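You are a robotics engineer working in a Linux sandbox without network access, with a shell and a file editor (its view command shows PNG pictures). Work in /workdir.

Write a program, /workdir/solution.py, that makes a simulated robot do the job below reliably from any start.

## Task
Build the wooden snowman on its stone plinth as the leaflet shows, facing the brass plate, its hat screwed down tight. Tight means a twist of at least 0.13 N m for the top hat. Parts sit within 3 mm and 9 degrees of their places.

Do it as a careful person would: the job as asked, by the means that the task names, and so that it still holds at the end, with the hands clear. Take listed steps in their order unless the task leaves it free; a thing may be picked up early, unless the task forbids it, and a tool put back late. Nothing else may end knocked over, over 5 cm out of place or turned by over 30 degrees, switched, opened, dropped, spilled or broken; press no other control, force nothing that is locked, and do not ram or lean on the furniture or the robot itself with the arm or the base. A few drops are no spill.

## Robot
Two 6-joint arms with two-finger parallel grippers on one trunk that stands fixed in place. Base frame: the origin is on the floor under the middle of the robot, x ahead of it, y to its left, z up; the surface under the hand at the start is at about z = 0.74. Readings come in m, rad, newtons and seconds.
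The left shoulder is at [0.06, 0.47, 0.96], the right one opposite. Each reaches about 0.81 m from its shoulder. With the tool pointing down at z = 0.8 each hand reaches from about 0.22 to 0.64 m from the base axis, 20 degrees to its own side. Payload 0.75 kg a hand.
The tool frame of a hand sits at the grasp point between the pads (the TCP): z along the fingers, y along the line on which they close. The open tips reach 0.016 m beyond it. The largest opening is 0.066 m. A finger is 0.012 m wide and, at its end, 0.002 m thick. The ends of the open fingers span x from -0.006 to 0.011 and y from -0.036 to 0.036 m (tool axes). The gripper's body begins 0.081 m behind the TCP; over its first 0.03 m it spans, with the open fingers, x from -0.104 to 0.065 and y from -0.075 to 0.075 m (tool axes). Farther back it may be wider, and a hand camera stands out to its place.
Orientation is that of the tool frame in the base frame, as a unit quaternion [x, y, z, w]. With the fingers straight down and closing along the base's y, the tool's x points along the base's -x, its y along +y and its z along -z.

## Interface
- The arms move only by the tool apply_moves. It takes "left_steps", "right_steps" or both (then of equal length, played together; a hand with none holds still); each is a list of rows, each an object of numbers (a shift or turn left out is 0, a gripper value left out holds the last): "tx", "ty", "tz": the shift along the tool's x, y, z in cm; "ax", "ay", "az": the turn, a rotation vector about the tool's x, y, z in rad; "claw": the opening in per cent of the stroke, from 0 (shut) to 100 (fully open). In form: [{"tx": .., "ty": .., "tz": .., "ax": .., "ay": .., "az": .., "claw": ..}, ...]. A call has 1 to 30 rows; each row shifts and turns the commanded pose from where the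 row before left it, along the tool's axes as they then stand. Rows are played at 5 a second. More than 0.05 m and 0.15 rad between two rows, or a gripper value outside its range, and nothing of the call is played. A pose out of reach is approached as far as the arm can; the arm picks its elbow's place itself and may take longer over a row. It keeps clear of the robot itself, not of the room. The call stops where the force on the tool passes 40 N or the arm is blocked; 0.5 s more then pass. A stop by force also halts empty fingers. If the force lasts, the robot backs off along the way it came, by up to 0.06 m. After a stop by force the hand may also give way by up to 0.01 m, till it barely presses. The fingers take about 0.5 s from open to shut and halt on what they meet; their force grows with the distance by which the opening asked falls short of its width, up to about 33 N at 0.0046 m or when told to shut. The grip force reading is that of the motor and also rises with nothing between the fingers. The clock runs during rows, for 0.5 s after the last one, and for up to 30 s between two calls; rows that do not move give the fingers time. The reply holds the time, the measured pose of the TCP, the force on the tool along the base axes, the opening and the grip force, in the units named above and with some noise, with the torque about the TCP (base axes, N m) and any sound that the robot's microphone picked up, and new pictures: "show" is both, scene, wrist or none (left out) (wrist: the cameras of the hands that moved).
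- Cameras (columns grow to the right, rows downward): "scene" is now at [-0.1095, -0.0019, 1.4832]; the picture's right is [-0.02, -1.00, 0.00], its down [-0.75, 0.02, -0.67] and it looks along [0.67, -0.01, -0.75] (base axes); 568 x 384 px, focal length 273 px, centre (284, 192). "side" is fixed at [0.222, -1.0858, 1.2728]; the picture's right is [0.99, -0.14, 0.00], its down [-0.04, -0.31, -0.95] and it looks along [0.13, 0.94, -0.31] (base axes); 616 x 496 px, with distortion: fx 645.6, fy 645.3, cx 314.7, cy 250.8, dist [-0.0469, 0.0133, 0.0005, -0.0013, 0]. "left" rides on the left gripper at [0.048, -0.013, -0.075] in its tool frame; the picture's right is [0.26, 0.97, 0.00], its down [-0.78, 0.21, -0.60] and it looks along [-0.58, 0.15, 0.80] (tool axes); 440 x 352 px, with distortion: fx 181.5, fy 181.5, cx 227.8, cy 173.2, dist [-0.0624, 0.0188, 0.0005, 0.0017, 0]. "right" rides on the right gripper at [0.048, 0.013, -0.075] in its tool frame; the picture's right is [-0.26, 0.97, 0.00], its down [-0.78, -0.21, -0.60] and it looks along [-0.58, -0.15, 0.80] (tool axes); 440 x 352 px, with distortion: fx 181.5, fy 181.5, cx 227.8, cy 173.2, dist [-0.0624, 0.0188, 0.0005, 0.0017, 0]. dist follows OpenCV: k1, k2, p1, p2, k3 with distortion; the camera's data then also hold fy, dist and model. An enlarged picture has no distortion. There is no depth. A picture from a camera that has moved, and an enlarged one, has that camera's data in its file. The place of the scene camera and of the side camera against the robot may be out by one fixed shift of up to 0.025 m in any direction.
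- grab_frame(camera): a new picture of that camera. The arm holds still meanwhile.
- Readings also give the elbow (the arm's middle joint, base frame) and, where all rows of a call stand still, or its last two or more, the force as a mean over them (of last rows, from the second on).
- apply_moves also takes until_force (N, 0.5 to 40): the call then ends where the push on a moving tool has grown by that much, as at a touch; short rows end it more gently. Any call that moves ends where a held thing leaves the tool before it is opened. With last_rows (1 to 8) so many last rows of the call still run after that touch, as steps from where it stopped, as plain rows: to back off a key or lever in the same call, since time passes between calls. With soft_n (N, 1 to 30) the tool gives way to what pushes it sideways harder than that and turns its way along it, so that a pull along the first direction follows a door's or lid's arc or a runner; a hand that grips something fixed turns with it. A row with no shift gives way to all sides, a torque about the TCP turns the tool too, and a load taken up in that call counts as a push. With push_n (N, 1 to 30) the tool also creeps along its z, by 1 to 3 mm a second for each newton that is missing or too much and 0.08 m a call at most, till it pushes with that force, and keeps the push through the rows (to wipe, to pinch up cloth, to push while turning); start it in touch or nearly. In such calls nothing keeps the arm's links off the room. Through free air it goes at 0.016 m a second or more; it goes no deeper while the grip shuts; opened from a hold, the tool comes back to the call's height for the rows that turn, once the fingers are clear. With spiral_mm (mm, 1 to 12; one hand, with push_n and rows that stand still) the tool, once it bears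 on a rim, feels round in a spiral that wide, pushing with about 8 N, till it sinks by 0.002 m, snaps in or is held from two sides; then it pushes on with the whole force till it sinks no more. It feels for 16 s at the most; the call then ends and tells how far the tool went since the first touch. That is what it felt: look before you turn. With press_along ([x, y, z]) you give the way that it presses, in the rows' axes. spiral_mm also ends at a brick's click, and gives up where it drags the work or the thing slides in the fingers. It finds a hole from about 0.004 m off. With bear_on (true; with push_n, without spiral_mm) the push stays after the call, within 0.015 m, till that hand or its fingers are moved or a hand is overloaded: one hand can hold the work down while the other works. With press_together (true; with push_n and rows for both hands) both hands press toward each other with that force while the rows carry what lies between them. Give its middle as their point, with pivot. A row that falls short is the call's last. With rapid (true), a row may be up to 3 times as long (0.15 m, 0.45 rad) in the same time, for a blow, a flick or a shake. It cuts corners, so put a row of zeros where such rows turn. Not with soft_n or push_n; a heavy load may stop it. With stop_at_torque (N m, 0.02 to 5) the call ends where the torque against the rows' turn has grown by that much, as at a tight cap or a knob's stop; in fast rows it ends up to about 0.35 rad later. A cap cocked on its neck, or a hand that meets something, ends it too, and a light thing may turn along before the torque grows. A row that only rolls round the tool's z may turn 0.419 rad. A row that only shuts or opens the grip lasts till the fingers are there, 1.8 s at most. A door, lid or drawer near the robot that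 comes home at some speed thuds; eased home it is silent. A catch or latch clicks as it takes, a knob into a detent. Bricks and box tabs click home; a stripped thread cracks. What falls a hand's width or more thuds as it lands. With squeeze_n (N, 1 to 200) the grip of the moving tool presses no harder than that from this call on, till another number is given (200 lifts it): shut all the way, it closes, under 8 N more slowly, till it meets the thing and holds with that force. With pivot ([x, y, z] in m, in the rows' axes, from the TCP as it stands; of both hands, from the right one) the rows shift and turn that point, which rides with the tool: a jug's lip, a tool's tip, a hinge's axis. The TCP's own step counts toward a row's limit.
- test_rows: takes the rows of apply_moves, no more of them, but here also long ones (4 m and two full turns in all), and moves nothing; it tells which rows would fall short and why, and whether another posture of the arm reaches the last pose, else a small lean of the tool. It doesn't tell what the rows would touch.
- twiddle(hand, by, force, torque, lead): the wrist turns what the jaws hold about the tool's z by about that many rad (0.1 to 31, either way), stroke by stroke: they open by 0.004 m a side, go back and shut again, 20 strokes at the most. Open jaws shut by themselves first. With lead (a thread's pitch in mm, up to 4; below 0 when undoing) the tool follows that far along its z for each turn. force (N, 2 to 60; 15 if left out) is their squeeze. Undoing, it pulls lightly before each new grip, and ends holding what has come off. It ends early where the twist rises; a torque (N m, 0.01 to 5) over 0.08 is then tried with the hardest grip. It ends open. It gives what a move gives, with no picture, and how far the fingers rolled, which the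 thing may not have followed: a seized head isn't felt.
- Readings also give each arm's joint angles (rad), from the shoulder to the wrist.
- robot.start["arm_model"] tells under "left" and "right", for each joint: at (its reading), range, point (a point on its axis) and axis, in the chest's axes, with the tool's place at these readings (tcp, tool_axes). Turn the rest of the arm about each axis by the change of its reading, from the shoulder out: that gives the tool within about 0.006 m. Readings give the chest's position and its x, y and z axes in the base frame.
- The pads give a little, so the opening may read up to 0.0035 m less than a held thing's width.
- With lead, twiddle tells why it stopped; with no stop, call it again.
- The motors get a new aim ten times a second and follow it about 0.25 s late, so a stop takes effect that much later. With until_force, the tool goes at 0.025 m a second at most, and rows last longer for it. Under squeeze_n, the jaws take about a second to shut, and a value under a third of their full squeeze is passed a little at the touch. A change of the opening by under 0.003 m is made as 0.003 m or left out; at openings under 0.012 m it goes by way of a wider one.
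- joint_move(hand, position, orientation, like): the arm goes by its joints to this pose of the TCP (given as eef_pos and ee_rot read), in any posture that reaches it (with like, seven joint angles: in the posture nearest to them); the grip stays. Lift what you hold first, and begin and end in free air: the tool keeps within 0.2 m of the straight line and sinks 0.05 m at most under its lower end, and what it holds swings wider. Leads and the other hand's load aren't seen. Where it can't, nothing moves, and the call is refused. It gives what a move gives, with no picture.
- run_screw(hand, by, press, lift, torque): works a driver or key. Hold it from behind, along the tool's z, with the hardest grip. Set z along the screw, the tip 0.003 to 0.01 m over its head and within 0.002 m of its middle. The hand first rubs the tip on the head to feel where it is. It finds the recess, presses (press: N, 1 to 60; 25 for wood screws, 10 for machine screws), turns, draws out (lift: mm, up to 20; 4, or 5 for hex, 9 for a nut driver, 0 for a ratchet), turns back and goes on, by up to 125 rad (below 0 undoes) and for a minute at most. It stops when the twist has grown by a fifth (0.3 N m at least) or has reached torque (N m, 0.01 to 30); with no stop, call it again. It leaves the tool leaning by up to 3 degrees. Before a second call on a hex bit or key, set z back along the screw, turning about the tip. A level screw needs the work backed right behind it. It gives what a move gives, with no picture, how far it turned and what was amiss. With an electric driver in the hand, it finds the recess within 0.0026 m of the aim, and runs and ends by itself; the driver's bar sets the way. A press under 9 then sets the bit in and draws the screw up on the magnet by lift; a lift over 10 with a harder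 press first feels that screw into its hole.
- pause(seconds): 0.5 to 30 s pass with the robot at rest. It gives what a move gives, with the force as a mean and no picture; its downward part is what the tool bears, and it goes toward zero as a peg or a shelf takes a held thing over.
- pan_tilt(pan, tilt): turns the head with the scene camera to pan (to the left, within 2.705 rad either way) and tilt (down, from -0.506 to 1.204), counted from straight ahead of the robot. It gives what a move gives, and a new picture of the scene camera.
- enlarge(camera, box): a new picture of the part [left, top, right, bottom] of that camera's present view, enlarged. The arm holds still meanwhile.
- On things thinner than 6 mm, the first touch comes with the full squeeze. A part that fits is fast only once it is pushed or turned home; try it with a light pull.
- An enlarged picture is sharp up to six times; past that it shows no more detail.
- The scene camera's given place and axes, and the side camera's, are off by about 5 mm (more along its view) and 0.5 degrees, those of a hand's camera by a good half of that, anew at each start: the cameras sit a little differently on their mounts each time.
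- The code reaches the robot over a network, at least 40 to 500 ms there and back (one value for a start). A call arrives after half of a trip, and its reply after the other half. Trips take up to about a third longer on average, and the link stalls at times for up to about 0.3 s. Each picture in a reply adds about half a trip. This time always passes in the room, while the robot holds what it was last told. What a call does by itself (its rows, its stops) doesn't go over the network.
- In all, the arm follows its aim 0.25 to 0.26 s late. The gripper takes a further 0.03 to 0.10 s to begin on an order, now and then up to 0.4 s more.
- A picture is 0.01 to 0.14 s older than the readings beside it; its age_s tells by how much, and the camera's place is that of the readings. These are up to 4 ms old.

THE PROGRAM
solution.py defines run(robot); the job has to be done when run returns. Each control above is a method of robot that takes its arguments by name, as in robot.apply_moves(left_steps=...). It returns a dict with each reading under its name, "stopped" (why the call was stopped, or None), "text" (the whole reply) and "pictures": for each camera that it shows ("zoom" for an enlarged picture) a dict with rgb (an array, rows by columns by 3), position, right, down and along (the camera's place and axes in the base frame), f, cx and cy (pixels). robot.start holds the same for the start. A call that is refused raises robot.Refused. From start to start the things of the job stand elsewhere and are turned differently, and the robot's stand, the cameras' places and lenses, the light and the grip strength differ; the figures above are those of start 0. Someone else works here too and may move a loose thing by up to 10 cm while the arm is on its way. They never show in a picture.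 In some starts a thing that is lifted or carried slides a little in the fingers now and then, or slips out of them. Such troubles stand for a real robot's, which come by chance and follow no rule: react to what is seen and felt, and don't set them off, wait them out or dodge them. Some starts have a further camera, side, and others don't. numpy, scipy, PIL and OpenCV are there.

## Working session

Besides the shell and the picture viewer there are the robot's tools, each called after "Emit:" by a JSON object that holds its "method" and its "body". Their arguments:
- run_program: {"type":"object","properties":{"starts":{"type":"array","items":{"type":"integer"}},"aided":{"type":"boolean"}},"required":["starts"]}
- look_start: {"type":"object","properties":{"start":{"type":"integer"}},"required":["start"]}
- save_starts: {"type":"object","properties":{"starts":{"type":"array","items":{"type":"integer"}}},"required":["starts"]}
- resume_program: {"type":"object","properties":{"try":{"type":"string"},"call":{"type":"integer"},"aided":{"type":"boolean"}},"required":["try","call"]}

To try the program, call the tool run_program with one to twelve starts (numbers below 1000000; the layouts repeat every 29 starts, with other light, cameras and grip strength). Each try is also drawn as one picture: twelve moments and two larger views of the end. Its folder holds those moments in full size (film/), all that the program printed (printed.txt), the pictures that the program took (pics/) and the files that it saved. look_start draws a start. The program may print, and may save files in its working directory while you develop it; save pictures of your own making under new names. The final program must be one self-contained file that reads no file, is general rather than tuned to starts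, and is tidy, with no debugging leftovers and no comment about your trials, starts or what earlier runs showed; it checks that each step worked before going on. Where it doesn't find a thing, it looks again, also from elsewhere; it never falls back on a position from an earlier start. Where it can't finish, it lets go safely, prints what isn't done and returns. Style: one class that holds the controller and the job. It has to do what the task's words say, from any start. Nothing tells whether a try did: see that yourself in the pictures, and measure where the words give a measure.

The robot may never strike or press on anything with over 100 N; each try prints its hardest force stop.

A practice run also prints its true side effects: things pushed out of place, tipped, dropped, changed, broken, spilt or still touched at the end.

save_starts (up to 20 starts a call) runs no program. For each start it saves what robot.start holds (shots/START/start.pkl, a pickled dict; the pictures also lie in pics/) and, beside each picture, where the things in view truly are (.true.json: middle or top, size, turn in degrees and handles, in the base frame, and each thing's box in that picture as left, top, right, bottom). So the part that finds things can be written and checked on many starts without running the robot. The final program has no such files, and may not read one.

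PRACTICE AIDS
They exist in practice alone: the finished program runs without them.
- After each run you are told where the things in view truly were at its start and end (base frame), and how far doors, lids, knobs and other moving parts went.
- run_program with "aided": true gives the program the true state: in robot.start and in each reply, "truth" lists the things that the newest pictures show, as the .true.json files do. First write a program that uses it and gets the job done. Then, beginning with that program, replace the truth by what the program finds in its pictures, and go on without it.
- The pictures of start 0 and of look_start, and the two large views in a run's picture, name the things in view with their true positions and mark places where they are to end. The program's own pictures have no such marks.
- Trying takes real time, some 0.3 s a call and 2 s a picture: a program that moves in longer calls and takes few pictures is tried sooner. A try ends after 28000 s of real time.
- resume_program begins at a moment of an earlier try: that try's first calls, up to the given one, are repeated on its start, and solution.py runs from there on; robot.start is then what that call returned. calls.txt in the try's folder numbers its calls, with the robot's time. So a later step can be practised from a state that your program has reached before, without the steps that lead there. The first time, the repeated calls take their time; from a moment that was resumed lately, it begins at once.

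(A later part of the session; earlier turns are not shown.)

```bash
cd /workdir; cat src/j_hands.py; cat dev/ed.py
```

```text
    # ------------------------------------------------------------ taking and fitting parts

    def approach(self, arm, thing, grip):
        """Brings the open fingers before a part, and then nearly around it."""
        self.use(arm)
        self.claw(arm, opening(grip.width))
        self.travel(arm, self.solve(arm, world(thing) @ grip.tool @ shift(-Z * STANDOFF)))
        self.look(arm, thing)
        off = twist(arm.hand.frame, world(thing) @ grip.tool @ shift(-Z * STANDOFF))
        print('approach', off / np.repeat([DEG, MM], 3))  #D
        if np.linalg.norm(off[:3]) > 20 * DEG or np.linalg.norm(off[3:]) > 20 * MM:
            raise Trouble(f'the {thing.name} lies otherwise than it did')
        self.glide(arm, world(thing) @ grip.tool @ shift(-Z * 18 * MM))
        self.look(arm, thing)

    def shut_on(self, arm, thing, grip, squeeze):
        """Steers the open fingers to their place on a part and shuts them."""
        for _ in range(4):
            off = twist(arm.hand.frame, world(thing) @ grip.tool)
            if np.abs(off[3:]).max() < 1 * MM and np.abs(off[:3]).max() < 1.5 * DEG:
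                break
            self.glide(arm, world(thing) @ grip.tool)
            self.look(arm, thing)
        off = twist(arm.hand.frame, world(thing) @ grip.tool)
        print('take off', _, off[:3] / DEG, off[3:] / MM)  #D
        if np.abs(off[3:]).max() > 4 * MM:
            raise Trouble(f'the fingers do not get around the {thing.name}')
        self.claw(arm, 0, squeeze)
        print('width', arm.width, grip.width)  #D
        if abs(arm.width - grip.width + 1 * MM) > 4 * MM:
            raise Trouble(f'the {thing.name} is not in the fingers')

    def grasp(self, arm, thing, grip):
        """Takes hold of a part where it is. One that sits in another is held lightly."""
        self.approach(arm, thing, grip)
        self.shut_on(arm, thing, grip, LIGHT if thing.bed else FIRM)
        arm.place = Record(base=thing.parent, seat=thing.frame, entry=thing.bed)
        thing.girth = arm.width
        self.hold(arm, thing)
        if not arm.place.entry:
            thing.anchor = shift(-Y * carry(thing.frame, grip.tool[:3, 3])[1]) @ thing.frame

    def lift(self, arm):
        """Lifts the held part, or draws it out of its hole in short steps and sees that the holder stays behind."""
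        thing, source = arm.held, arm.place
        first = self.seat(source)
        before = thing.frame  #D
        if source.entry:
            pinched = carry(inverse(thing.frame), PINCH)
            height, stride, lag = twist(first, world(thing))[5], (4 if source.entry < .04 else 30) * MM, 0.0
            for _ in range(12):
                if height > source.entry - 5 * MM:
                    break
                aim = min(height + stride, source.entry - 3 * MM) + lag
                crept = (carry(inverse(thing.frame), PINCH) - pinched) * (.7, .7, 0)
                self.play(arm, self.line(arm, first @ shift(Z * aim - crept) @ inverse(thing.frame), 4 * MM))
                source.base.spread = source.base.spread + source.base.sway / 16
                off = self.watch(arm, source, twist(first, world(thing))[5] < source.entry - 1.5 * MM)
                height, lag = off[5], np.clip((aim - off[5]) * .7, 0, 4 * MM)
                print('draw', aim, crept[:2] / MM, off / np.repeat([DEG, MM], 3), twist(first, self.seat(source)) / np.repeat([DEG, MM], 3))  #D
            else:
                raise Trouble(f'the {thing.name} sticks in the {source.base.name}')
            self.claw(arm, 0)
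            self.glide(arm, first @ shift(Z * (source.entry + 2 * HOVER)) @ inverse(thing.frame), 6 * MM)
        else:
            self.glide(arm, shift(Z * 2 * HOVER) @ arm.hand.frame, 6 * MM)
        arm.place = None
        self.look(arm, thing, focus=carry(world(thing), thing.skin))
        print('in hand', twist(before, thing.frame) / np.repeat([DEG, MM], 3), arm.width)  #D

    def steer(self, arm, place, height, aside=np.zeros(3), guided=False):
        """Moves the held part to a height over its seat, and gives how far from there it is then seen."""
        base, free = place.base, height > place.entry
        tool = self.seat(place, height) @ shift(aside) @ inverse(arm.held.frame)
        (self.follow if free else self.play)(arm, self.line(arm, tool, (12 if free else 5) * MM))
        if not free and base and base.name in PARTS:
            base.spread = base.spread + doubt(1.5 * Z, .1)
        off = self.watch(arm, place, guided) - np.r_[0, 0, 0, aside]
        print('steer', round(height / MM, 1), off / np.repeat([DEG, MM], 3), aside[:2] / MM, round(heading(base.frame) / DEG, 1) if base else '')  #D
        return off

    def line_up(self, arm, place, height, aside, tolerance, tries):
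        """Brings the held part nearer and nearer to a point just over a height, till it is within the tolerance."""
        for count, hover in enumerate((4, 3, 2.5, 2, 2, 2)):
            off = self.steer(arm, place, height + hover * MM, aside)
            if count + 1 >= tries and np.hypot(*off[3:5]) < tolerance and np.abs(off[:3]).max() < 2 * DEG:
                break
        return off

    def poke(self, arm, place, aside):
        """Lines the held part up just over its hole or post and pushes gently. Tells whether it went in."""
        snug = PARTS[arm.held.name].snug
        mouth = place.entry - STUD * (place.final and not snug)
        if mouth < place.entry:
            self.line_up(arm, place, place.entry, aside, 1.3 * MM, 1)
        off = self.line_up(arm, place, mouth, aside, (.6 if snug else 1) * MM, 1 + snug)
        lead = 2.8 * MM
        for _ in range(7):
            before, off = off, self.steer(arm, place, off[5] - lead, aside)
            astray = np.hypot(*off[3:5])
            if astray > 4 * MM:
                break
            if astray < 3 * MM and off[5] < max(mouth - 4.3 * MM, 4.5 * MM if place.final else 2.5 * MM):
                return True
            if off[5] > before[5] - 1 * MM:
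                if off[5] > mouth - 1.2 * MM or lead > 6 * MM:
                    break
                lead += 2.5 * MM
        return False

    def hover(self, arm, place):
        """Looks at the held part from well over its hole or post. Tells whether it has moved in the fingers."""
        self.watch(arm, place, False)
        slipped = arm.held.kind in ('broom', 'arm') and self.find_tip(arm)
        return PARTS[arm.held.name].peg > 0 and self.cross_view(arm) or slipped

    def enter(self, arm, place):
        """Brings the held part to its hole or post and pokes, a little elsewhere each time, till it goes in.
        A peg that is stopped stands on the rim, which tells its tip's distance from the camera."""
        thing, item, mends = arm.held, PARTS[arm.held.name], []
        for height in (place.entry + STANDOFF, place.entry + 12 * MM):
            tool = self.seat(place, height) @ inverse(thing.frame)
            if height < place.entry + STANDOFF or self.roomy(arm, tool, 15 * MM):
                self.travel(arm, self.solve(arm, tool))
                self.look(arm, thing)
        arm.place = place
        if not place.entry:
            return
        if item.peg:
            self.hover(arm, place)
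        for poke in POKES[:12 if item.peg else 6 if item.snug else 3]:
            ray = unit(carry(inverse(self.seat(place, place.entry)), world(arm.camera)[:3, 3]))
            mend = np.clip(np.median(mends or [0]), *np.multiply((-2.5, 2.5), (len(mends) if thing.kind == 'broom' else 1) * MM))
            if self.poke(arm, place, np.dot(poke - (mend, 0), [unit(ray * (1, 1, 0)), unit(np.cross(Z, ray))])):
                return
            stopped = inverse(self.seat(place)) @ arm.hand.frame
            rise = place.entry + 12 * MM - (stopped @ thing.frame)[2, 3]
            self.play(arm, self.line(arm, self.seat(place, rise) @ stopped))
            if self.hover(arm, place):
                mends = []
            elif item.peg and ray[2] > .4:
                mends.append((place.entry - .4 * MM - (stopped @ thing.frame)[2, 3]) * np.hypot(*ray[:2]) / ray[2])
            print('MEND', np.divide(mends, MM))  #D
        thing.askew = thing.kind in STANDS
        raise Trouble(f'the {thing.name} does not go in')

    def push_home(self, arm, place):
        """Pushes the held part down to its seat, harder while it doesn't move."""
        thing, snug = arm.held, PARTS[arm.held.name].snug
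        if snug and place.entry:
            self.claw(arm, 0, LIGHT)
        height, push = twist(self.seat(place), world(thing))[5], 1 * MM
        for _ in range(12):
            aim = max(height - (6 if snug else 40) * MM, place.drop)
            before, height = height, self.steer(arm, place, aim - push, guided=place.entry > 0)[5]
            if height < place.drop + .5 * MM + push / 2 or push > 6 * MM:
                break
            push += 2 * MM * (height > (before + aim) / 2 or aim == place.drop)
        if place.base and place.base.name in PARTS:
            self.centre(arm, place)

    def centre(self, arm, place):
        """Brings a held peg to its true place, which turns its ball toward the middle of its play on the post.
        A mitten would roll across its loose hole, so it is left against one side, and rolled a little toward it."""
        ball, middle, mitten = place.base, shift(Z * place.entry / 2), arm.held.kind == 'arm'
        off, up = twist(PARTS[ball.name].seat, ball.frame)[2], unit(place.seat[2, :3] * (1, 1, 0))
        bias = mitten * (np.sign(off) * (ROLL * Z - PLAY * up) + PLAY * np.cross(up, Z))
        for share in (.5, 1) if mitten or abs(off) > 1.5 * DEG else ():
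            seat = ball.frame @ pose(-Z * off * share) @ place.seat @ middle @ pose(bias * share) @ inverse(middle)
            self.steer(arm, Record(base=ball.parent, seat=seat, entry=place.entry), 0)
        turn = off if mitten else off - np.clip(off, -PLAY, PLAY)
        print('CENTRE', off / DEG)  #D
        ball.frame, ball.spread = ball.frame @ pose(-Z * turn), ball.spread + doubt(Z)

    def release(self, arm, place):
        """Lets the held part go at a place, backs off and looks how it sits there."""
        thing = arm.held
        self.claw(arm, opening(arm.width))
        arm.held = arm.place = None
        tilt = twist(self.seat(place), world(thing))[:3]
        self.lodge(thing, place, (0, 0, 1, 0, 0, PARTS[thing.name].snug))
        if PARTS[thing.name].peg:
            self.settle(thing, place, tilt)
        self.glide(arm, arm.hand.frame @ shift(-Z * STANDOFF))
        self.look(arm, thing, focus=np.vstack([carry(world(thing), thing.skin), self.seat(place)[:3, 3] + .03 * spokes(4)]))
        thing.sway = SEATED if place.entry else ON_TABLE
        print('left', twist(place.seat, thing.frame) / np.repeat([DEG, MM], 3))  #D

    def set_down(self, arm):
        """Puts the held part on a free spot of the table, upright if it can stand, where it is then sought anew."""
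        thing, finger = arm.held, FINGER_SKIN + Y * arm.width / 2
        tools = (SPINS[:, None] @ [pose(Y * tilt * DEG) for tilt in range(100, 261, 5)]).reshape(-1, 4, 4)
        lowest = [(tools[:, 2, :3] @ points.T).min(1) - clearance * MM
                  for points, clearance in ((carry(thing.frame, thing.skin), 1), (finger, 3), (PALM_SKIN, 22))]
        tools[:, 2, 3] = TABLE - np.min(lowest, axis=0)
        slant = np.abs(np.arcsin((tools @ thing.frame)[:, 2, 2]) - np.pi / 2 * (thing.kind in STANDS))
        costs = slant / (3 * DEG) + (lowest[0] + tools[:, 2, 3] - TABLE) / MM
        spots, room = self.open_table(thing)
        tools = np.array([shift(spot * (1, 1, 0)) for spot in spots]).reshape(-1, 1, 4, 4) @ tools[costs < costs.min() + 4]
        costs = strain(arm, tools) + costs[costs < costs.min() + 4] - room[:, None] / (20 * MM)
        for tool in tools.reshape(-1, 4, 4)[np.argsort(costs, axis=None)[:900:3]]:
            above, back = shift(Z * 25 * MM) @ tool, tool @ shift(-Z * STANDOFF)
            way = np.array([tool, above, back])
            if strain(arm, way).max() < np.inf and crowding(arm, way, opening(arm.width), self.solids(but=thing)) < 1:
                self.use(arm)
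                self.travel(arm, self.solve(arm, above))
                self.look(arm)
                self.play(arm, self.line(arm, tool, 6 * MM))
                self.claw(arm, opening(arm.width))
                self.lose(thing)
                return self.glide(arm, back)
        raise Trouble(f'no room to put the {thing.name} down')

    def adjust(self, thing):
        """Grips a part that has entered its place, and turns and pushes it home."""
        holds, solids, goal = PARTS[thing.name].grips, self.solids(but=thing), self.goal(thing)
        place = Record(base=goal.base, seat=goal.seat @ SPINS[self.misfit(thing)[1]], entry=goal.entry, drop=0.0)
        costs = [grip_costs(arm, holds, world(thing), Z * 0, solids)[0] + [hold.costs for hold in holds]
                 + grip_costs(arm, holds, self.seat(place), Z * 0, solids)[0] for arm in self.arms]
        if np.min(costs) == np.inf:
            raise Trouble(f'no grip to set the {thing.name} right')
        which, row, spin = self.cheapest(costs)
        arm = self.arms[which]
        self.grasp(arm, thing, Record(tool=holds[row].tools[spin], width=holds[row].width))
        self.push_home(arm, place)
        self.release(arm, place)

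    # ------------------------------------------------------------ screwing the hat down

    def turn_hat(self, arm, hat, start, first, last):
        """Turns the hand along the hat's thread between two clockwise angles from a pose. Gives the twist that it then feels."""
        angles, hold = np.linspace(first, last, 2 + int(abs(last - first) / .125))[1:], inverse(world(hat)) @ start
        turns = np.array([pose(-Z * angle, -Z * PITCH * angle / (2 * np.pi)) for angle in angles])
        self.play(arm, self.solve(arm, world(hat) @ turns @ hold))
        return -arm.torque

    def screw(self, hat):
        """Turns the hat down stroke by stroke with a grip that slips at the end of the thread, and then
        a little further with the hardest grip. It is tight when the twist has risen enough over the idle one."""
        arm, grip, sweep = self.choose_stroke(hat)
        marks = np.linspace(0, sweep - HEAVE, 1 + int(np.ceil((sweep - HEAVE) / 1.1)))
        hat.sway, twists = ON_THREAD, [.04]
        self.approach(arm, hat, grip)
        while self.screwed < 2 * THREAD:
            self.shut_on(arm, hat, grip, CLUTCH)
            start, tight = arm.hand.frame, False
            for first, last in zip(marks, marks[1:]):
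                twists.append(self.turn_hat(arm, hat, start, first, last))
                self.screwed += last - first
                idle = np.clip(np.median(twists), 0, .08)
                print('   twist', twists[-1], idle, self.screwed)  #D
                overdue = self.screwed > 1.2 * THREAD and last == marks[-1]
                if overdue or self.screwed > .7 * THREAD and twists[-1] > idle + .09:
                    self.claw(arm, 0)
                    rise = max(twists[-1], self.turn_hat(arm, hat, start, last, last + HEAVE)) - idle
                    print('   rise', rise)  #D
                    last, tight = last + HEAVE, rise > TIGHT
                    break
            self.claw(arm, opening(grip.width))
            height = 0 if tight else max(self.misfit(hat)[0][5] - PITCH * last / (2 * np.pi), 0)
            hat.frame = hat.frame @ shift(Z * (height - self.misfit(hat)[0][5]))
            if tight:
                self.tight = True
                self.glide(arm, arm.hand.frame @ shift(-Z * STANDOFF))
            else:
                self.turn_hat(arm, hat, start, last, 0)
            hat.spread, hat.parent.spread = hat.spread + ON_THREAD / 4, hat.parent.spread + ON_TABLE / 16
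            self.look(arm, hat)
            print('hat', self.misfit(hat)[0] / np.repeat([DEG, MM], 3))  #D
            if tight:
                return
        raise Trouble('the hat does not come tight')

def sub(f,a,b,n=1):
    f=f if '/' in f else __import__('glob').glob(f'/workdir/src/{f}*.py')[0]
    s=open(f).read(); assert s.count(a)>=1,(f,a); open(f,'w').write(s.replace(a,b) if n==0 else s.replace(a,b,n))
def cut(f,a,b,new):
    "replace from marker a up to (not including) marker b"
    f=f if '/' in f else __import__('glob').glob(f'/workdir/src/{f}*.py')[0]
    s=open(f).read(); i=s.index(a); j=len(s) if b is None else s.index(b,i+1); open(f,'w').write(s[:i]+new+s[j:])
```

```bash
cd /workdir; cat src/c_parts.py; cat src/g_builder.py
```

```text
# ---------------------------------------------------------------- the kit
# The plinth's frame has its front, with the brass plate, toward -y. A peg's frame lies at its tip.

TABLE = .74
POST, SOCKET = np.array([0, 14, 0]), np.array([68, -34, 30])
ARM_RISE, NOSE_RISE = 30, 10
DROOP, PLAY, ROLL = 3 * DEG, 2.4 * DEG, 2 * DEG
STUD, PITCH, THREAD = 15.5 * MM, 1 * MM, 4.5 * 2 * np.pi


def mirrored(corners):
    return [(-x, z) for x, z in corners[::-1]] + corners


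SHAPES = {
    'plinth': shape(
        polyhedron(cuboid((-100, 100), (-65, 65), (0, 30)), 'any', 'any', 2.5),
        polyhedron(np.array(cuboid((-5, 5), (-5, 5), (30, 171)) + cuboid((-3, 3), (-3, 3), (174,))) + POST, 'any'),
        placed(turned([(2.5, 174), (2.5, 188.5)]), at(POST)),
        *[spot(SOCKET * (side, 1, 1), Z, radius, tint)
          for side in (-1, 1) for radius, tint in ((3, 'dark'), (6.3, 'any'))],
        patch([(-45, -65.5, 6), (45, -65.5, 6), (45, -65.5, 24), (-45, -65.5, 24)], -Y, 'wood', 2)),
    'block': shape(
        polyhedron(cuboid((-65, 65), (-110, 110), (0, 24)), 'wood', 'any', 2.5),
        polyhedron(cuboid((-47, -23), (-92, -72), (24, 58)), 'any'),
        polyhedron(cuboid((-9, 9), (17, 35), (24, 56)), 'any'), placed(turned([(4.5, 56), (4.5, 61)]), at(26 * Y)),
        *[spot((x, y, 24), Z, 3.2, 'dark') for x in (-35, 35) for y in (-25, 80)]),
    'leaflet': shape(polyhedron([(x, y, z) for x in (-210, 210) for y, z in ((-96, 0), (-94, 0), (41, 264))], 'any', None, 4),
                     polyhedron([(x, y, z) for x in (-210, 210) for y, z in ((-93, 0), (96, 0), (43, 262))])),
    'large': shape(ball(29, 26), bore(26), bore(-26)),
    'buttoned': shape(
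        ball(24.5, 21.5), bore(21.5), bore(-21.5),
        *[spot(24.3 * bearing(90 * side, ARM_RISE), bearing(90 * side, ARM_RISE), 3.2, 'dark') for side in (-1, 1)],
        *[bead(24.3 * bearing(0, rise), 3.5, 1.7) for rise in (-22, .5, 23)]),
    'head': shape(
        ball(21, 18), bore(18), bore(-18), spot(20.8 * bearing(0, NOSE_RISE), bearing(0, NOSE_RISE), 2.9, 'dark'),
        *[bead(20.9 * bearing(25.3 * side, 27.6), 2.5, 1.3) for side in (-1, 1)]),
    'scarf': shape(turned([(16.3, -4.5), (18.9, -2.5), (18.9, 2.5), (16.3, 4.5)], 'red'),
                   bore(4.5, 'any'), bore(-4.5, 'any')),
    'hat': shape(turned([(25, 0), (25, 4)], 'dark'), turned([(14.6, 4), (14.95, 10.8)]),
                 turned([(14.95, 10.8), (16, 31.2), (14.9, 32.3)], 'dark'), ribbon(15, 4, 10.8, 'red')),
    'earmuffs': shape(
        arch(mirrored([(12.3, 4), (21, -.2), (25.9, -8)]), mirrored([(12.3, 0), (18.5, -3.2), (22.4, -9.8)]), 10, 'green'),
        *[placed(turned([(11, 21.9), (11, 27.4), (9, 29.5)], 'green'), at((0, 0, -18.1), 90 * side * Y)) for side in (1, -1)],
        bore(4, 'any')),
    'arm': shape(
        turned([(2.2, 0), (2.95, 1), (2.95, 37.2)], 'dark'), turned([(6, 37.2), (6, 42.4)], 'any'), ribbon(6, 37.2, 42.4, 'pale'),
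        turned([(4.4, 40.4), (7.05, 47), (7.05, 57.1), (5, 61.75), (1, 64)], 'red'),
        placed(oval(3.05, 5.1, 'red'), at((0, -7.9, 51), 28 * X))),
    'nose': shape(
        turned([(2, 0), (2.7, 1), (2.7, 10)], 'any'),
        turned([(6.1, 10), (6.4, 12), (5.9, 24), (1.6, 42)], 'red')),
    'broom': shape(
        turned([(2.2, 0), (2.9, 1), (2.9, 84.2)], 'dark'), turned([(5.7, 84.2), (5.7, 87.3)], 'any'),
        turned([(6.45, 87.3), (6.45, 93.9)], 'red'), ribbon(6.45, 87.3, 93.9, 'red'),
        turned([(6.25, 93.9), (10.8, 120.7)], 'any')),
    'tree': shape(
        turned([(2.2, 0), (3, 1), (3, 15)], 'dark'), turned([(6, 15), (6, 23.8)], 'dark'),
        turned([(17, 23.8), (20.8, 26.1), (20.8, 33.4), (12.6, 48.4)], 'green'),
        turned([(13.2, 48.4), (16.2, 50.2), (16.2, 57.3), (9.6, 73)], 'green'),
        turned([(9.3, 73), (11.6, 74.2), (11.6, 81), (.9, 99)], 'green')),
}


ROUND = 24
SPINS = np.array([pose(Z * step * 2 * np.pi / ROUND) for step in range(ROUND)])


def grips(height, width, leans, depth=8, best=15, cost=0.0, spins=range(ROUND), aside=0):
    """Ways to pinch a part's axis at a height, `depth` beyond the TCP, from each side of it.

    A lean tips the tool from along the axis (0) so that its camera looks at the part's lower end."""
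    barred = np.where(np.isin(range(ROUND), spins), 0, np.inf)
    return [Record(tools=SPINS @ at((aside, 0, height), -lean * Y) @ at((3, 0, depth), 180 * Y), width=width * MM,
                   lean=lean, point=Z * height * MM, costs=barred + cost + ((lean - best) / 35) ** 2) for lean in leans]


def staggered(holds):
    """The steeply leaning grips among some, from the sides between the usual ones."""
    return [Record(**{**vars(hold), 'tools': pose(Z * turn * DEG) @ hold.tools})
            for hold in holds if hold.lean >= 40 for turn in (5, 10)]


def part(kind, holds, seat, entry, turns=1, home=None, peg=0, host='plinth', drops=(0,)):
    """A part's grips, its seat on the plinth and how far it runs in there, how many turns about its axis
    look alike, a trimming's home on the block, its peg's length, and from how high it may be let go."""
    return Record(kind=kind, grips=holds, seat=seat, entry=entry * MM, turns=turns, home=home, peg=peg * MM,
                  host=host, drops=np.multiply(drops, MM), snug=peg > 0 or kind == 'hat')


def hole(mouth, depth, host='block'):
    return Record(mouth=mouth, depth=depth * MM, host=host)


def arm_part(side):
    seat = at(POST + 103.5 * Z + 11.5 * bearing(90 * side, ARM_RISE), side * (90 - ARM_RISE) * Y)
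    return part('arm', grips(52, 14, range(-10, 71, 10), best=25) + grips(52, 14, (50, 70, 90), 12, 60, 4),
                seat, 13, 1, hole(at((35 * side, -25, 24)), 12), 37, 'buttoned ball')


PARTS = {
    'large ball': part('large', grips(0, 58, range(0, 56, 5), best=30), at(POST + 56 * Z), 158.5, 4,
                       drops=range(0, 60, 8)),
    'buttoned ball': part('buttoned', grips(0, 49, range(-30, 51, 10)) + grips(2, 49, (45, 54), 10, cost=2), at(POST + 103.5 * Z), 106.5),
    'scarf': part('scarf', grips(0, 37.8, range(-20, 41, 10), 13, best=5) + grips(1.5, 37.8, (44, 48), 13, 5, 2), at(POST + 129.5 * Z), 63.5, 4),
    'head': part('head', grips(0, 42, range(-30, 51, 10)) + grips(2, 42, (44, 48, 52), 11, cost=2), at(POST + 152 * Z), 54.5),
    'nose': part('nose', grips(20, 12.4, range(-10, 101, 10), 9, best=30) + grips(20, 12.4, (60, 80), 12, 60, 4),
                 at(POST + 152 * Z + 10.8 * bearing(0, NOSE_RISE), (90 - NOSE_RISE) * X), 10, ROUND,
                 hole(at((-35, -92.3, 47.8), 90 * X), 9), 10, 'head'),
    'left arm': arm_part(1),
    'right arm': arm_part(-1),
    'earmuffs': part('earmuffs', grips(-17, 57, range(-20, 61, 10), 9, spins=(6, 18))
                     + grips(-1, 20, range(-10, 61, 10), 11, 30, 1, (0, 12), -18)
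                     + grips(-17, 22, range(20, 81, 10), 10, 40, 1.5, (0, 12), -25.5),
                     at(POST + 170 * Z), 18.5, 2, hole(at((0, 26, 61)), 5)),
    'hat': part('hat', grips(20, 30.5, range(-30, 41, 5), 6, best=0, aside=-1) + grips(27, 31.5, (44, 48, 52, 56, 70, 85), 11, 0, 1),
                at(POST + 174 * Z), 14.5, ROUND, drops=(4.5,)),
    'tree': part('tree', grips(77.5, 23.2, range(-10, 81, 10), best=35) + grips(54, 32.4, range(-10, 81, 10), best=35),
                 at(SOCKET - 15 * Z), 15, ROUND, hole(at((35, 80, 24)), 15), 15, drops=(2,)),
    'broom': part('broom', grips(50, 5.8, range(40, 101, 10), 9, best=55) + grips(50, 5.8, (60, 80), 12, 60, 4)
                  + grips(90.8, 13, (20, 30, 40), best=35, cost=2) + grips(90.8, 13, range(50, 101, 10), best=50, cost=7)
                  + grips(90.8, 13, range(-90, -49, 10), best=-70, cost=7),
                  at(SOCKET * (-1, 1, 1) - 18 * Z), 18, ROUND, hole(at((-35, 80, 24)), 18), 84, drops=(2,)),
}
UPRIGHT_HOLES = [PARTS[name].home for name in ('left arm', 'right arm', 'tree', 'broom')] + [
    hole(at(SOCKET * (side, 1, 1)), 18, 'plinth') for side in (1, -1)]
STANDS = {'plinth': 2, 'block': 0, 'leaflet': 0, 'large': 26, 'buttoned': 21.5, 'head': 18, 'scarf': 4.5, 'hat': 0}
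LIES = {'nose': [(92.4, 0)], 'arm': [(85, 0), (85, 180)], 'broom': [(86.2, 0)], 'tree': [(100.9, 0)],
        'hat': [(108.3, 0)], 'earmuffs': [(93, 90), (93, -90)]}


def standing(kind, x, y, turn=0.0):
    """The pose of a thing that stands upright on the table."""
    return pose(Z * turn, (x, y, TABLE + STANDS[kind] * MM))


def lying(thing, tilt, roll):
    """The pose of a part that lies on the table with its middle over the origin, tilted and rolled by some degrees."""
    frame = pose(Y * tilt * DEG) @ pose(Z * roll * DEG)
    points = carry(frame, thing.skin)
    return shift((*-points.mean(0)[:2], TABLE - points[:, 2].min())) @ frame


# ---------------------------------------------------------------- the hand

PINCH = np.array([3, 0, 8]) * MM
FINGER = [(16, -.8, 8.9, 0, 2), (-25, -15.1, 17.6, 3.8, 18.5), (-50, -25, 29, 6, 27), (-81, -25, 22, 6, 27)]


def finger_corners(levels):
    return [(x, y, z) for z, back, front, inner, outer in levels for x in (back, front) for y in (inner, outer)]


def both_fingers(piece, width):
    """A finger and its mirror image, so far apart."""
    return shape(*[placed(piece, np.diag([1, side, 1, 1]) @ shift(Y * width / 2)) for side in (1, -1)])


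FINGER_TIP = polyhedron(finger_corners(FINGER[:2]), 'dark', spacing=.5)
FINGER_TIP.edges = FINGER_TIP.edges[FINGER_TIP.edges[:, 2] > -23 * MM]
WHOLE_FINGER = shape(*[polyhedron(finger_corners(FINGER[i:i + 2])) for i in range(3)])
PALM = shape(polyhedron(cuboid((-37, 37), (-75, 75), (-135, -81))),
             polyhedron(cuboid((-104, -37), (-35, 35), (-135, -81))),
             polyhedron(cuboid((37, 65), (-26, 26), (-111, -65))),
             polyhedron(cuboid((-40, 40), (-40, 40), (-240, -135))))
FINGER_SKIN, PALM_SKIN = skin(WHOLE_FINGER, 5 * MM), skin(PALM, 15 * MM)


# ---------------------------------------------------------------- the controller and the job

PARKED = np.array([0, -.3, 1.6, 0, 1.55, 0])
ROW_KEYS = ('ax', 'ay', 'az', 'tx', 'ty', 'tz')
FIRM, CLUTCH, LIGHT = 200, 17, 5
REGRIP, TIGHT, HEAVE = 5.0, .19, .2
ON_TABLE, GRIPPED = doubt(5 * Z, (6, 6, 0)), doubt(1, (.5, .2, .5))
IN_FINGERS, SWINGING = doubt((.7, 2.5, .7), (3.5, .2, 3.5)), doubt(6.5 * Y)
IN_HOLE, SEATED = doubt((2, 2, 6), (.4, .4, 5)), doubt((1.5, 1.5, 6), .5)
ON_THREAD = doubt((.5, .5, 0), (.2, .2, 2))
POKES = np.array([(0, 0), (0, 0), (1.1, 0), (-1.1, 0), (.5, .8), (-.5, -.8), (2.2, 0), (-2.2, 0),
                  (.5, -.8), (-.5, .8), (3.3, 0), (-3.3, 0)]) * MM


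class Trouble(Exception):
    """A step did not work."""


class Builder:
    def __init__(self, robot):
        self.robot = robot
        self.things, self.head, self.bare = {}, None, np.zeros((0, 3))
        self.tight, self.shaken, self.screwed, self.rounds = False, False, 0.0, 0
        self.chance, self.failures = np.random.default_rng(0), 0
        self.arms = [self.new_arm(name, side) for name, side in SIDES.items()]
        self.note(robot.start)
        for name in ('block', 'leaflet', 'plinth', *PARTS):
            self.add(name)

    def new_arm(self, name, side):
        """An arm's state. `error` is what its readings lack: six joint angles and a shift of its base."""
        start = self.robot.start
        joints = read_joints(start, name)
        hand = body(tool_at(side, joints))
        lens = picture(start['pictures'][name])
        camera = body(inverse(hand.frame) @ lens.told, parent=hand)
        return Record(name=name, side=side, hand=hand, camera=camera, lens=lens, fingers=body(np.eye(4), parent=hand, margin=1.5 * MM),
                      command=joints, lags=np.zeros((3, 6)), error=np.zeros(9), held=None, place=None, joints=joints, reach=.595,
                      spread=np.diag(np.array([.012, .015, .015, .045, .045, .045, .014, .014, .01]) ** 2))

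    # ------------------------------------------------------------ readings and motion

    def note(self, reply):
        for arm in self.arms:
            joints = read_joints(reply, arm.name)
            way = np.linalg.norm(joints - arm.joints)
            arm.spread = arm.spread + way * np.diag(np.r_[[.004] * 6, [.001] * 3] ** 2)
            arm.joints, arm.width = joints, reply[arm.name + '_grip_width']
            arm.torque = np.dot(reply[arm.name + '_wrist_torque'], tool_at(arm.side, joints)[:3, 2])
            arm.hand.frame = self.true_tool(arm, joints)
        return reply

    def true_tool(self, arm, joints):
        return shift(arm.error[6:]) @ tool_at(arm.side, joints + arm.error[:6])

    def solve(self, arm, tools):
        joints = joints_for(arm.side, shift(-arm.error[6:]) @ tools) - arm.error[:6]
        if not within(joints).all():
            raise Trouble(f'a pose is out of the {arm.name} arm\'s reach')
        return joints

    def play(self, arm, path):
        """Takes the joints along a path, aiming past it by as much as each joint sags and sticks.
        Gives the way that each joint last turned."""
        here, ways, aims = arm.joints, [np.zeros(6, int)], []
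        for joints in path:
            turning = np.abs(joints - here) > .0007
            ways.append(np.where(turning, np.sign(joints - here), ways[-1]).astype(int))
            here = np.where(turning, joints, here)
            sag, play = sticking(arm.side, here)
            aims.append(here + sag + ways[-1] * play + arm.lags[ways[-1], range(6)])
        first_ways = np.array(ways)[np.abs(ways).argmax(0), range(6)]
        sag, play = sticking(arm.side, arm.joints)
        commands = [arm.command]
        for aim in [arm.joints + sag + first_ways * np.maximum(play - .004, 0), *aims]:
            step = twist(tool_at(arm.side, commands[-1]), tool_at(arm.side, aim))
            parts = 1 + int(max(np.linalg.norm(step[:3]) / .14, np.linalg.norm(step[3:]) / .046))
            commands += list(np.linspace(commands[-1], aim, parts + 1)[1:])
        commands.append(commands[-1])
        for first in range(0, len(commands) - 1, 30):
            batch = commands[first:first + 31]
            steps = [twist(tool_at(arm.side, start), tool_at(arm.side, end)) for start, end in zip(batch, batch[1:])]
            rows = [dict(zip(ROW_KEYS, (step * (1, 1, 1, 100, 100, 100)).tolist())) for step in steps]
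            reply, arm.command = self.note(self.robot.apply_moves(**{arm.name + '_steps': rows})), batch[-1]
            if reply['stopped']:
                arm.command = arm.joints + sticking(arm.side, arm.joints)[0] / 2
                if wrist_span(arm.side, arm.hand.frame) > .572:
                    arm.reach -= 7 * MM
                raise Trouble(f'the {arm.name} arm was stopped: {reply["stopped"]}')
        return ways[-1]

    def follow(self, arm, path):
        """Plays a path through free air and learns from its end how far the joints lag each way."""
        ways = self.play(arm, path)
        if np.abs(arm.joints - path[-1]).max() > .08:
            raise Trouble(f'the {arm.name} arm fell short')
        arm.lags[ways, range(6)] += np.abs(ways) * np.clip((path[-1] - arm.joints) * .3, -.003, .003)

    def line(self, arm, tool, pace=12 * MM):
        """The joints' path along a straight line to a tool pose, easing off at its end."""
        start = arm.hand.frame
        step = twist(start, tool)
        count = int(np.ceil(max(np.linalg.norm(step[3:]) / pace, np.linalg.norm(step[:3]) / .06, 1e-3) * 1.5))
        shares = np.sin(np.linspace(0, np.pi / 2, count + 1)[1:])
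        return self.solve(arm, np.array([moved(start, step * share) for share in shares]))

    def glide(self, arm, tool, pace=12 * MM):
        self.follow(arm, self.line(arm, tool, pace))

    def known(self):
        return [thing for thing in self.things.values() if not any(item.lost for item in lineage(thing))]

    def solids(self, but=None):
        return TRUNK + [s for thing in self.known() if thing is not but for s in solids_at(thing.shape, world(thing))]

    def other(self, arm):
        return self.arms[arm is self.arms[0]]

    def partner(self, arm):
        """The other arm as a list of one body while it holds a part at a place; else it is out of the way."""
        other = self.other(arm)
        if not other.place:
            return []
        frames = shift(other.error[6:]) @ chain(other.side, other.joints + other.error[:6])[0]
        pieces = zip([*LINKS, PALM, other.fingers.shape], frames[[1, 2, 6, 6]])
        return [body(np.eye(4), shape=shape(*[placed(*piece) for piece in pieces]), margin=2 * MM)]

    def obstacles(self, arm):
        return self.solids(but=arm.held) + [s for other in self.partner(arm) for s in other.shape.solids]

    def room(self, arm, joints, solids):
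        """How much room the hand, the forearm and a held part have at some joint angles."""
        frames = shift(arm.error[6:]) @ chain(arm.side, joints + arm.error[:6])[0]
        finger = FINGER_SKIN[::2] + Y * arm.width / 2
        points = [finger, finger * (1, -1, 1), PALM_SKIN]
        if arm.held:
            points.append(carry(arm.held.frame, arm.held.skin))
        points = carry(frames[-1], np.vstack(points))
        return min(gaps(points, solids, .04).min(), points[:, 2].min() - TABLE, forearm_gap(frames, solids))

    def roomy(self, arm, tool, need):
        """Whether the hand can take a pose and has so much room there."""
        joints = joints_for(arm.side, shift(-arm.error[6:]) @ tool) - arm.error[:6]
        return strain(arm, tool) < np.inf and self.room(arm, joints, self.obstacles(arm)) > need

    def spaced(self, arm, corners):
        """A path through joint angles, in steps that fit into rows."""
        path = []
        for start, end in zip(corners, corners[1:]):
            tools = [tool_at(arm.side, joints) for joints in np.linspace(start, end, 7)]
            steps = np.array([twist(*pair) for pair in zip(tools, tools[1:])])
            count = 6 * max(np.linalg.norm(steps[:, 3:], axis=1).max() / .03, np.linalg.norm(steps[:, :3], axis=1).max() / .11)
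            path += list(np.linspace(start, end, 2 + int(max(count, np.abs(end - start).max() / .12)))[1:])
        return path

    def travel(self, arm, goal):
        """Goes to the joint angles by a way that keeps clear of all things.
        To end farther off than the joints can stick means that the commanded pose isn't the one reckoned."""
        start, solids = arm.joints, self.obstacles(arm)
        ends = [(tool_at(arm.side, joints)[:3, 3], self.room(arm, joints, solids)) for joints in (start, goal)]

        def clear(joints):
            place = tool_at(arm.side, joints)[:3, 3]
            need = min(.03, *(.7 * room - MM + .15 * np.linalg.norm(place - end) for end, room in ends))
            return self.room(arm, joints, solids) >= need

        def raised(joints, height):
            higher = joints_for(arm.side, shift(Z * height) @ tool_at(arm.side, joints))
            straight = np.abs(higher - joints).max() < 1 and higher[2] > min(joints[2], .8) and within(higher)
            return higher if straight else joints - (0, height / .45, 0, 0, 0, 0)

        heights = sorted(itertools.product((0, .04, .08, .14, .22), repeat=2), key=sum)
        detours = [[raised(start, first), raised(goal, second)] for first, second in heights]
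        for count in range(150):
            drawn_in = [np.where((0, 1, 1, 0, 0, 0), PARKED, joints) for joints in (start, goal)] * (count % 2)
            corners = [raised(start, self.chance.uniform(0, .15)), *drawn_in, raised(goal, self.chance.uniform(0, .15))]
            detours.append(np.clip(corners + self.chance.normal(0, count / 1000, (len(corners), 6)), *(LIMITS.T + [[.1], [-.1]])))
        for detour in detours:
            path = self.spaced(arm, [start, *detour, goal])
            halves = [(first + second) / 2 for first, second in zip([start] + path, path)]
            if all(map(clear, path)) and all(map(clear, halves)):
                self.follow(arm, path[:-1] + [path[-1] + (path[-2] - path[-1]) * share for share in (.4, .1, 0)])
                if np.abs(arm.joints - goal).max() > .018:
                    arm.command = arm.command + arm.joints - goal
                return
        raise Trouble(f'no clear way for the {arm.name} arm')

    def park(self, arm):
        """Takes an arm out of the way, and there ties its commanded pose to a known one again."""
        if np.abs(arm.joints - PARKED).max() > .1:
            self.travel(arm, PARKED)
            tool = tool_at(arm.side, PARKED)
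            self.note(self.robot.joint_move(hand=arm.name, position=tool[:3, 3].tolist(),
                                            orientation=Rotation.from_matrix(tool[:3, :3]).as_quat().tolist(),
                                            like=np.insert(PARKED, 2, 0).tolist()))
            arm.command, arm.lags = PARKED, np.zeros((3, 6))

    def claw(self, arm, width, squeeze=FIRM):
        rows = [{'claw': float(np.clip(100 * width / WIDEST, 0, 100))}, {}]
        self.note(self.robot.apply_moves(**{arm.name + '_steps': rows}, squeeze_n=squeeze))
```

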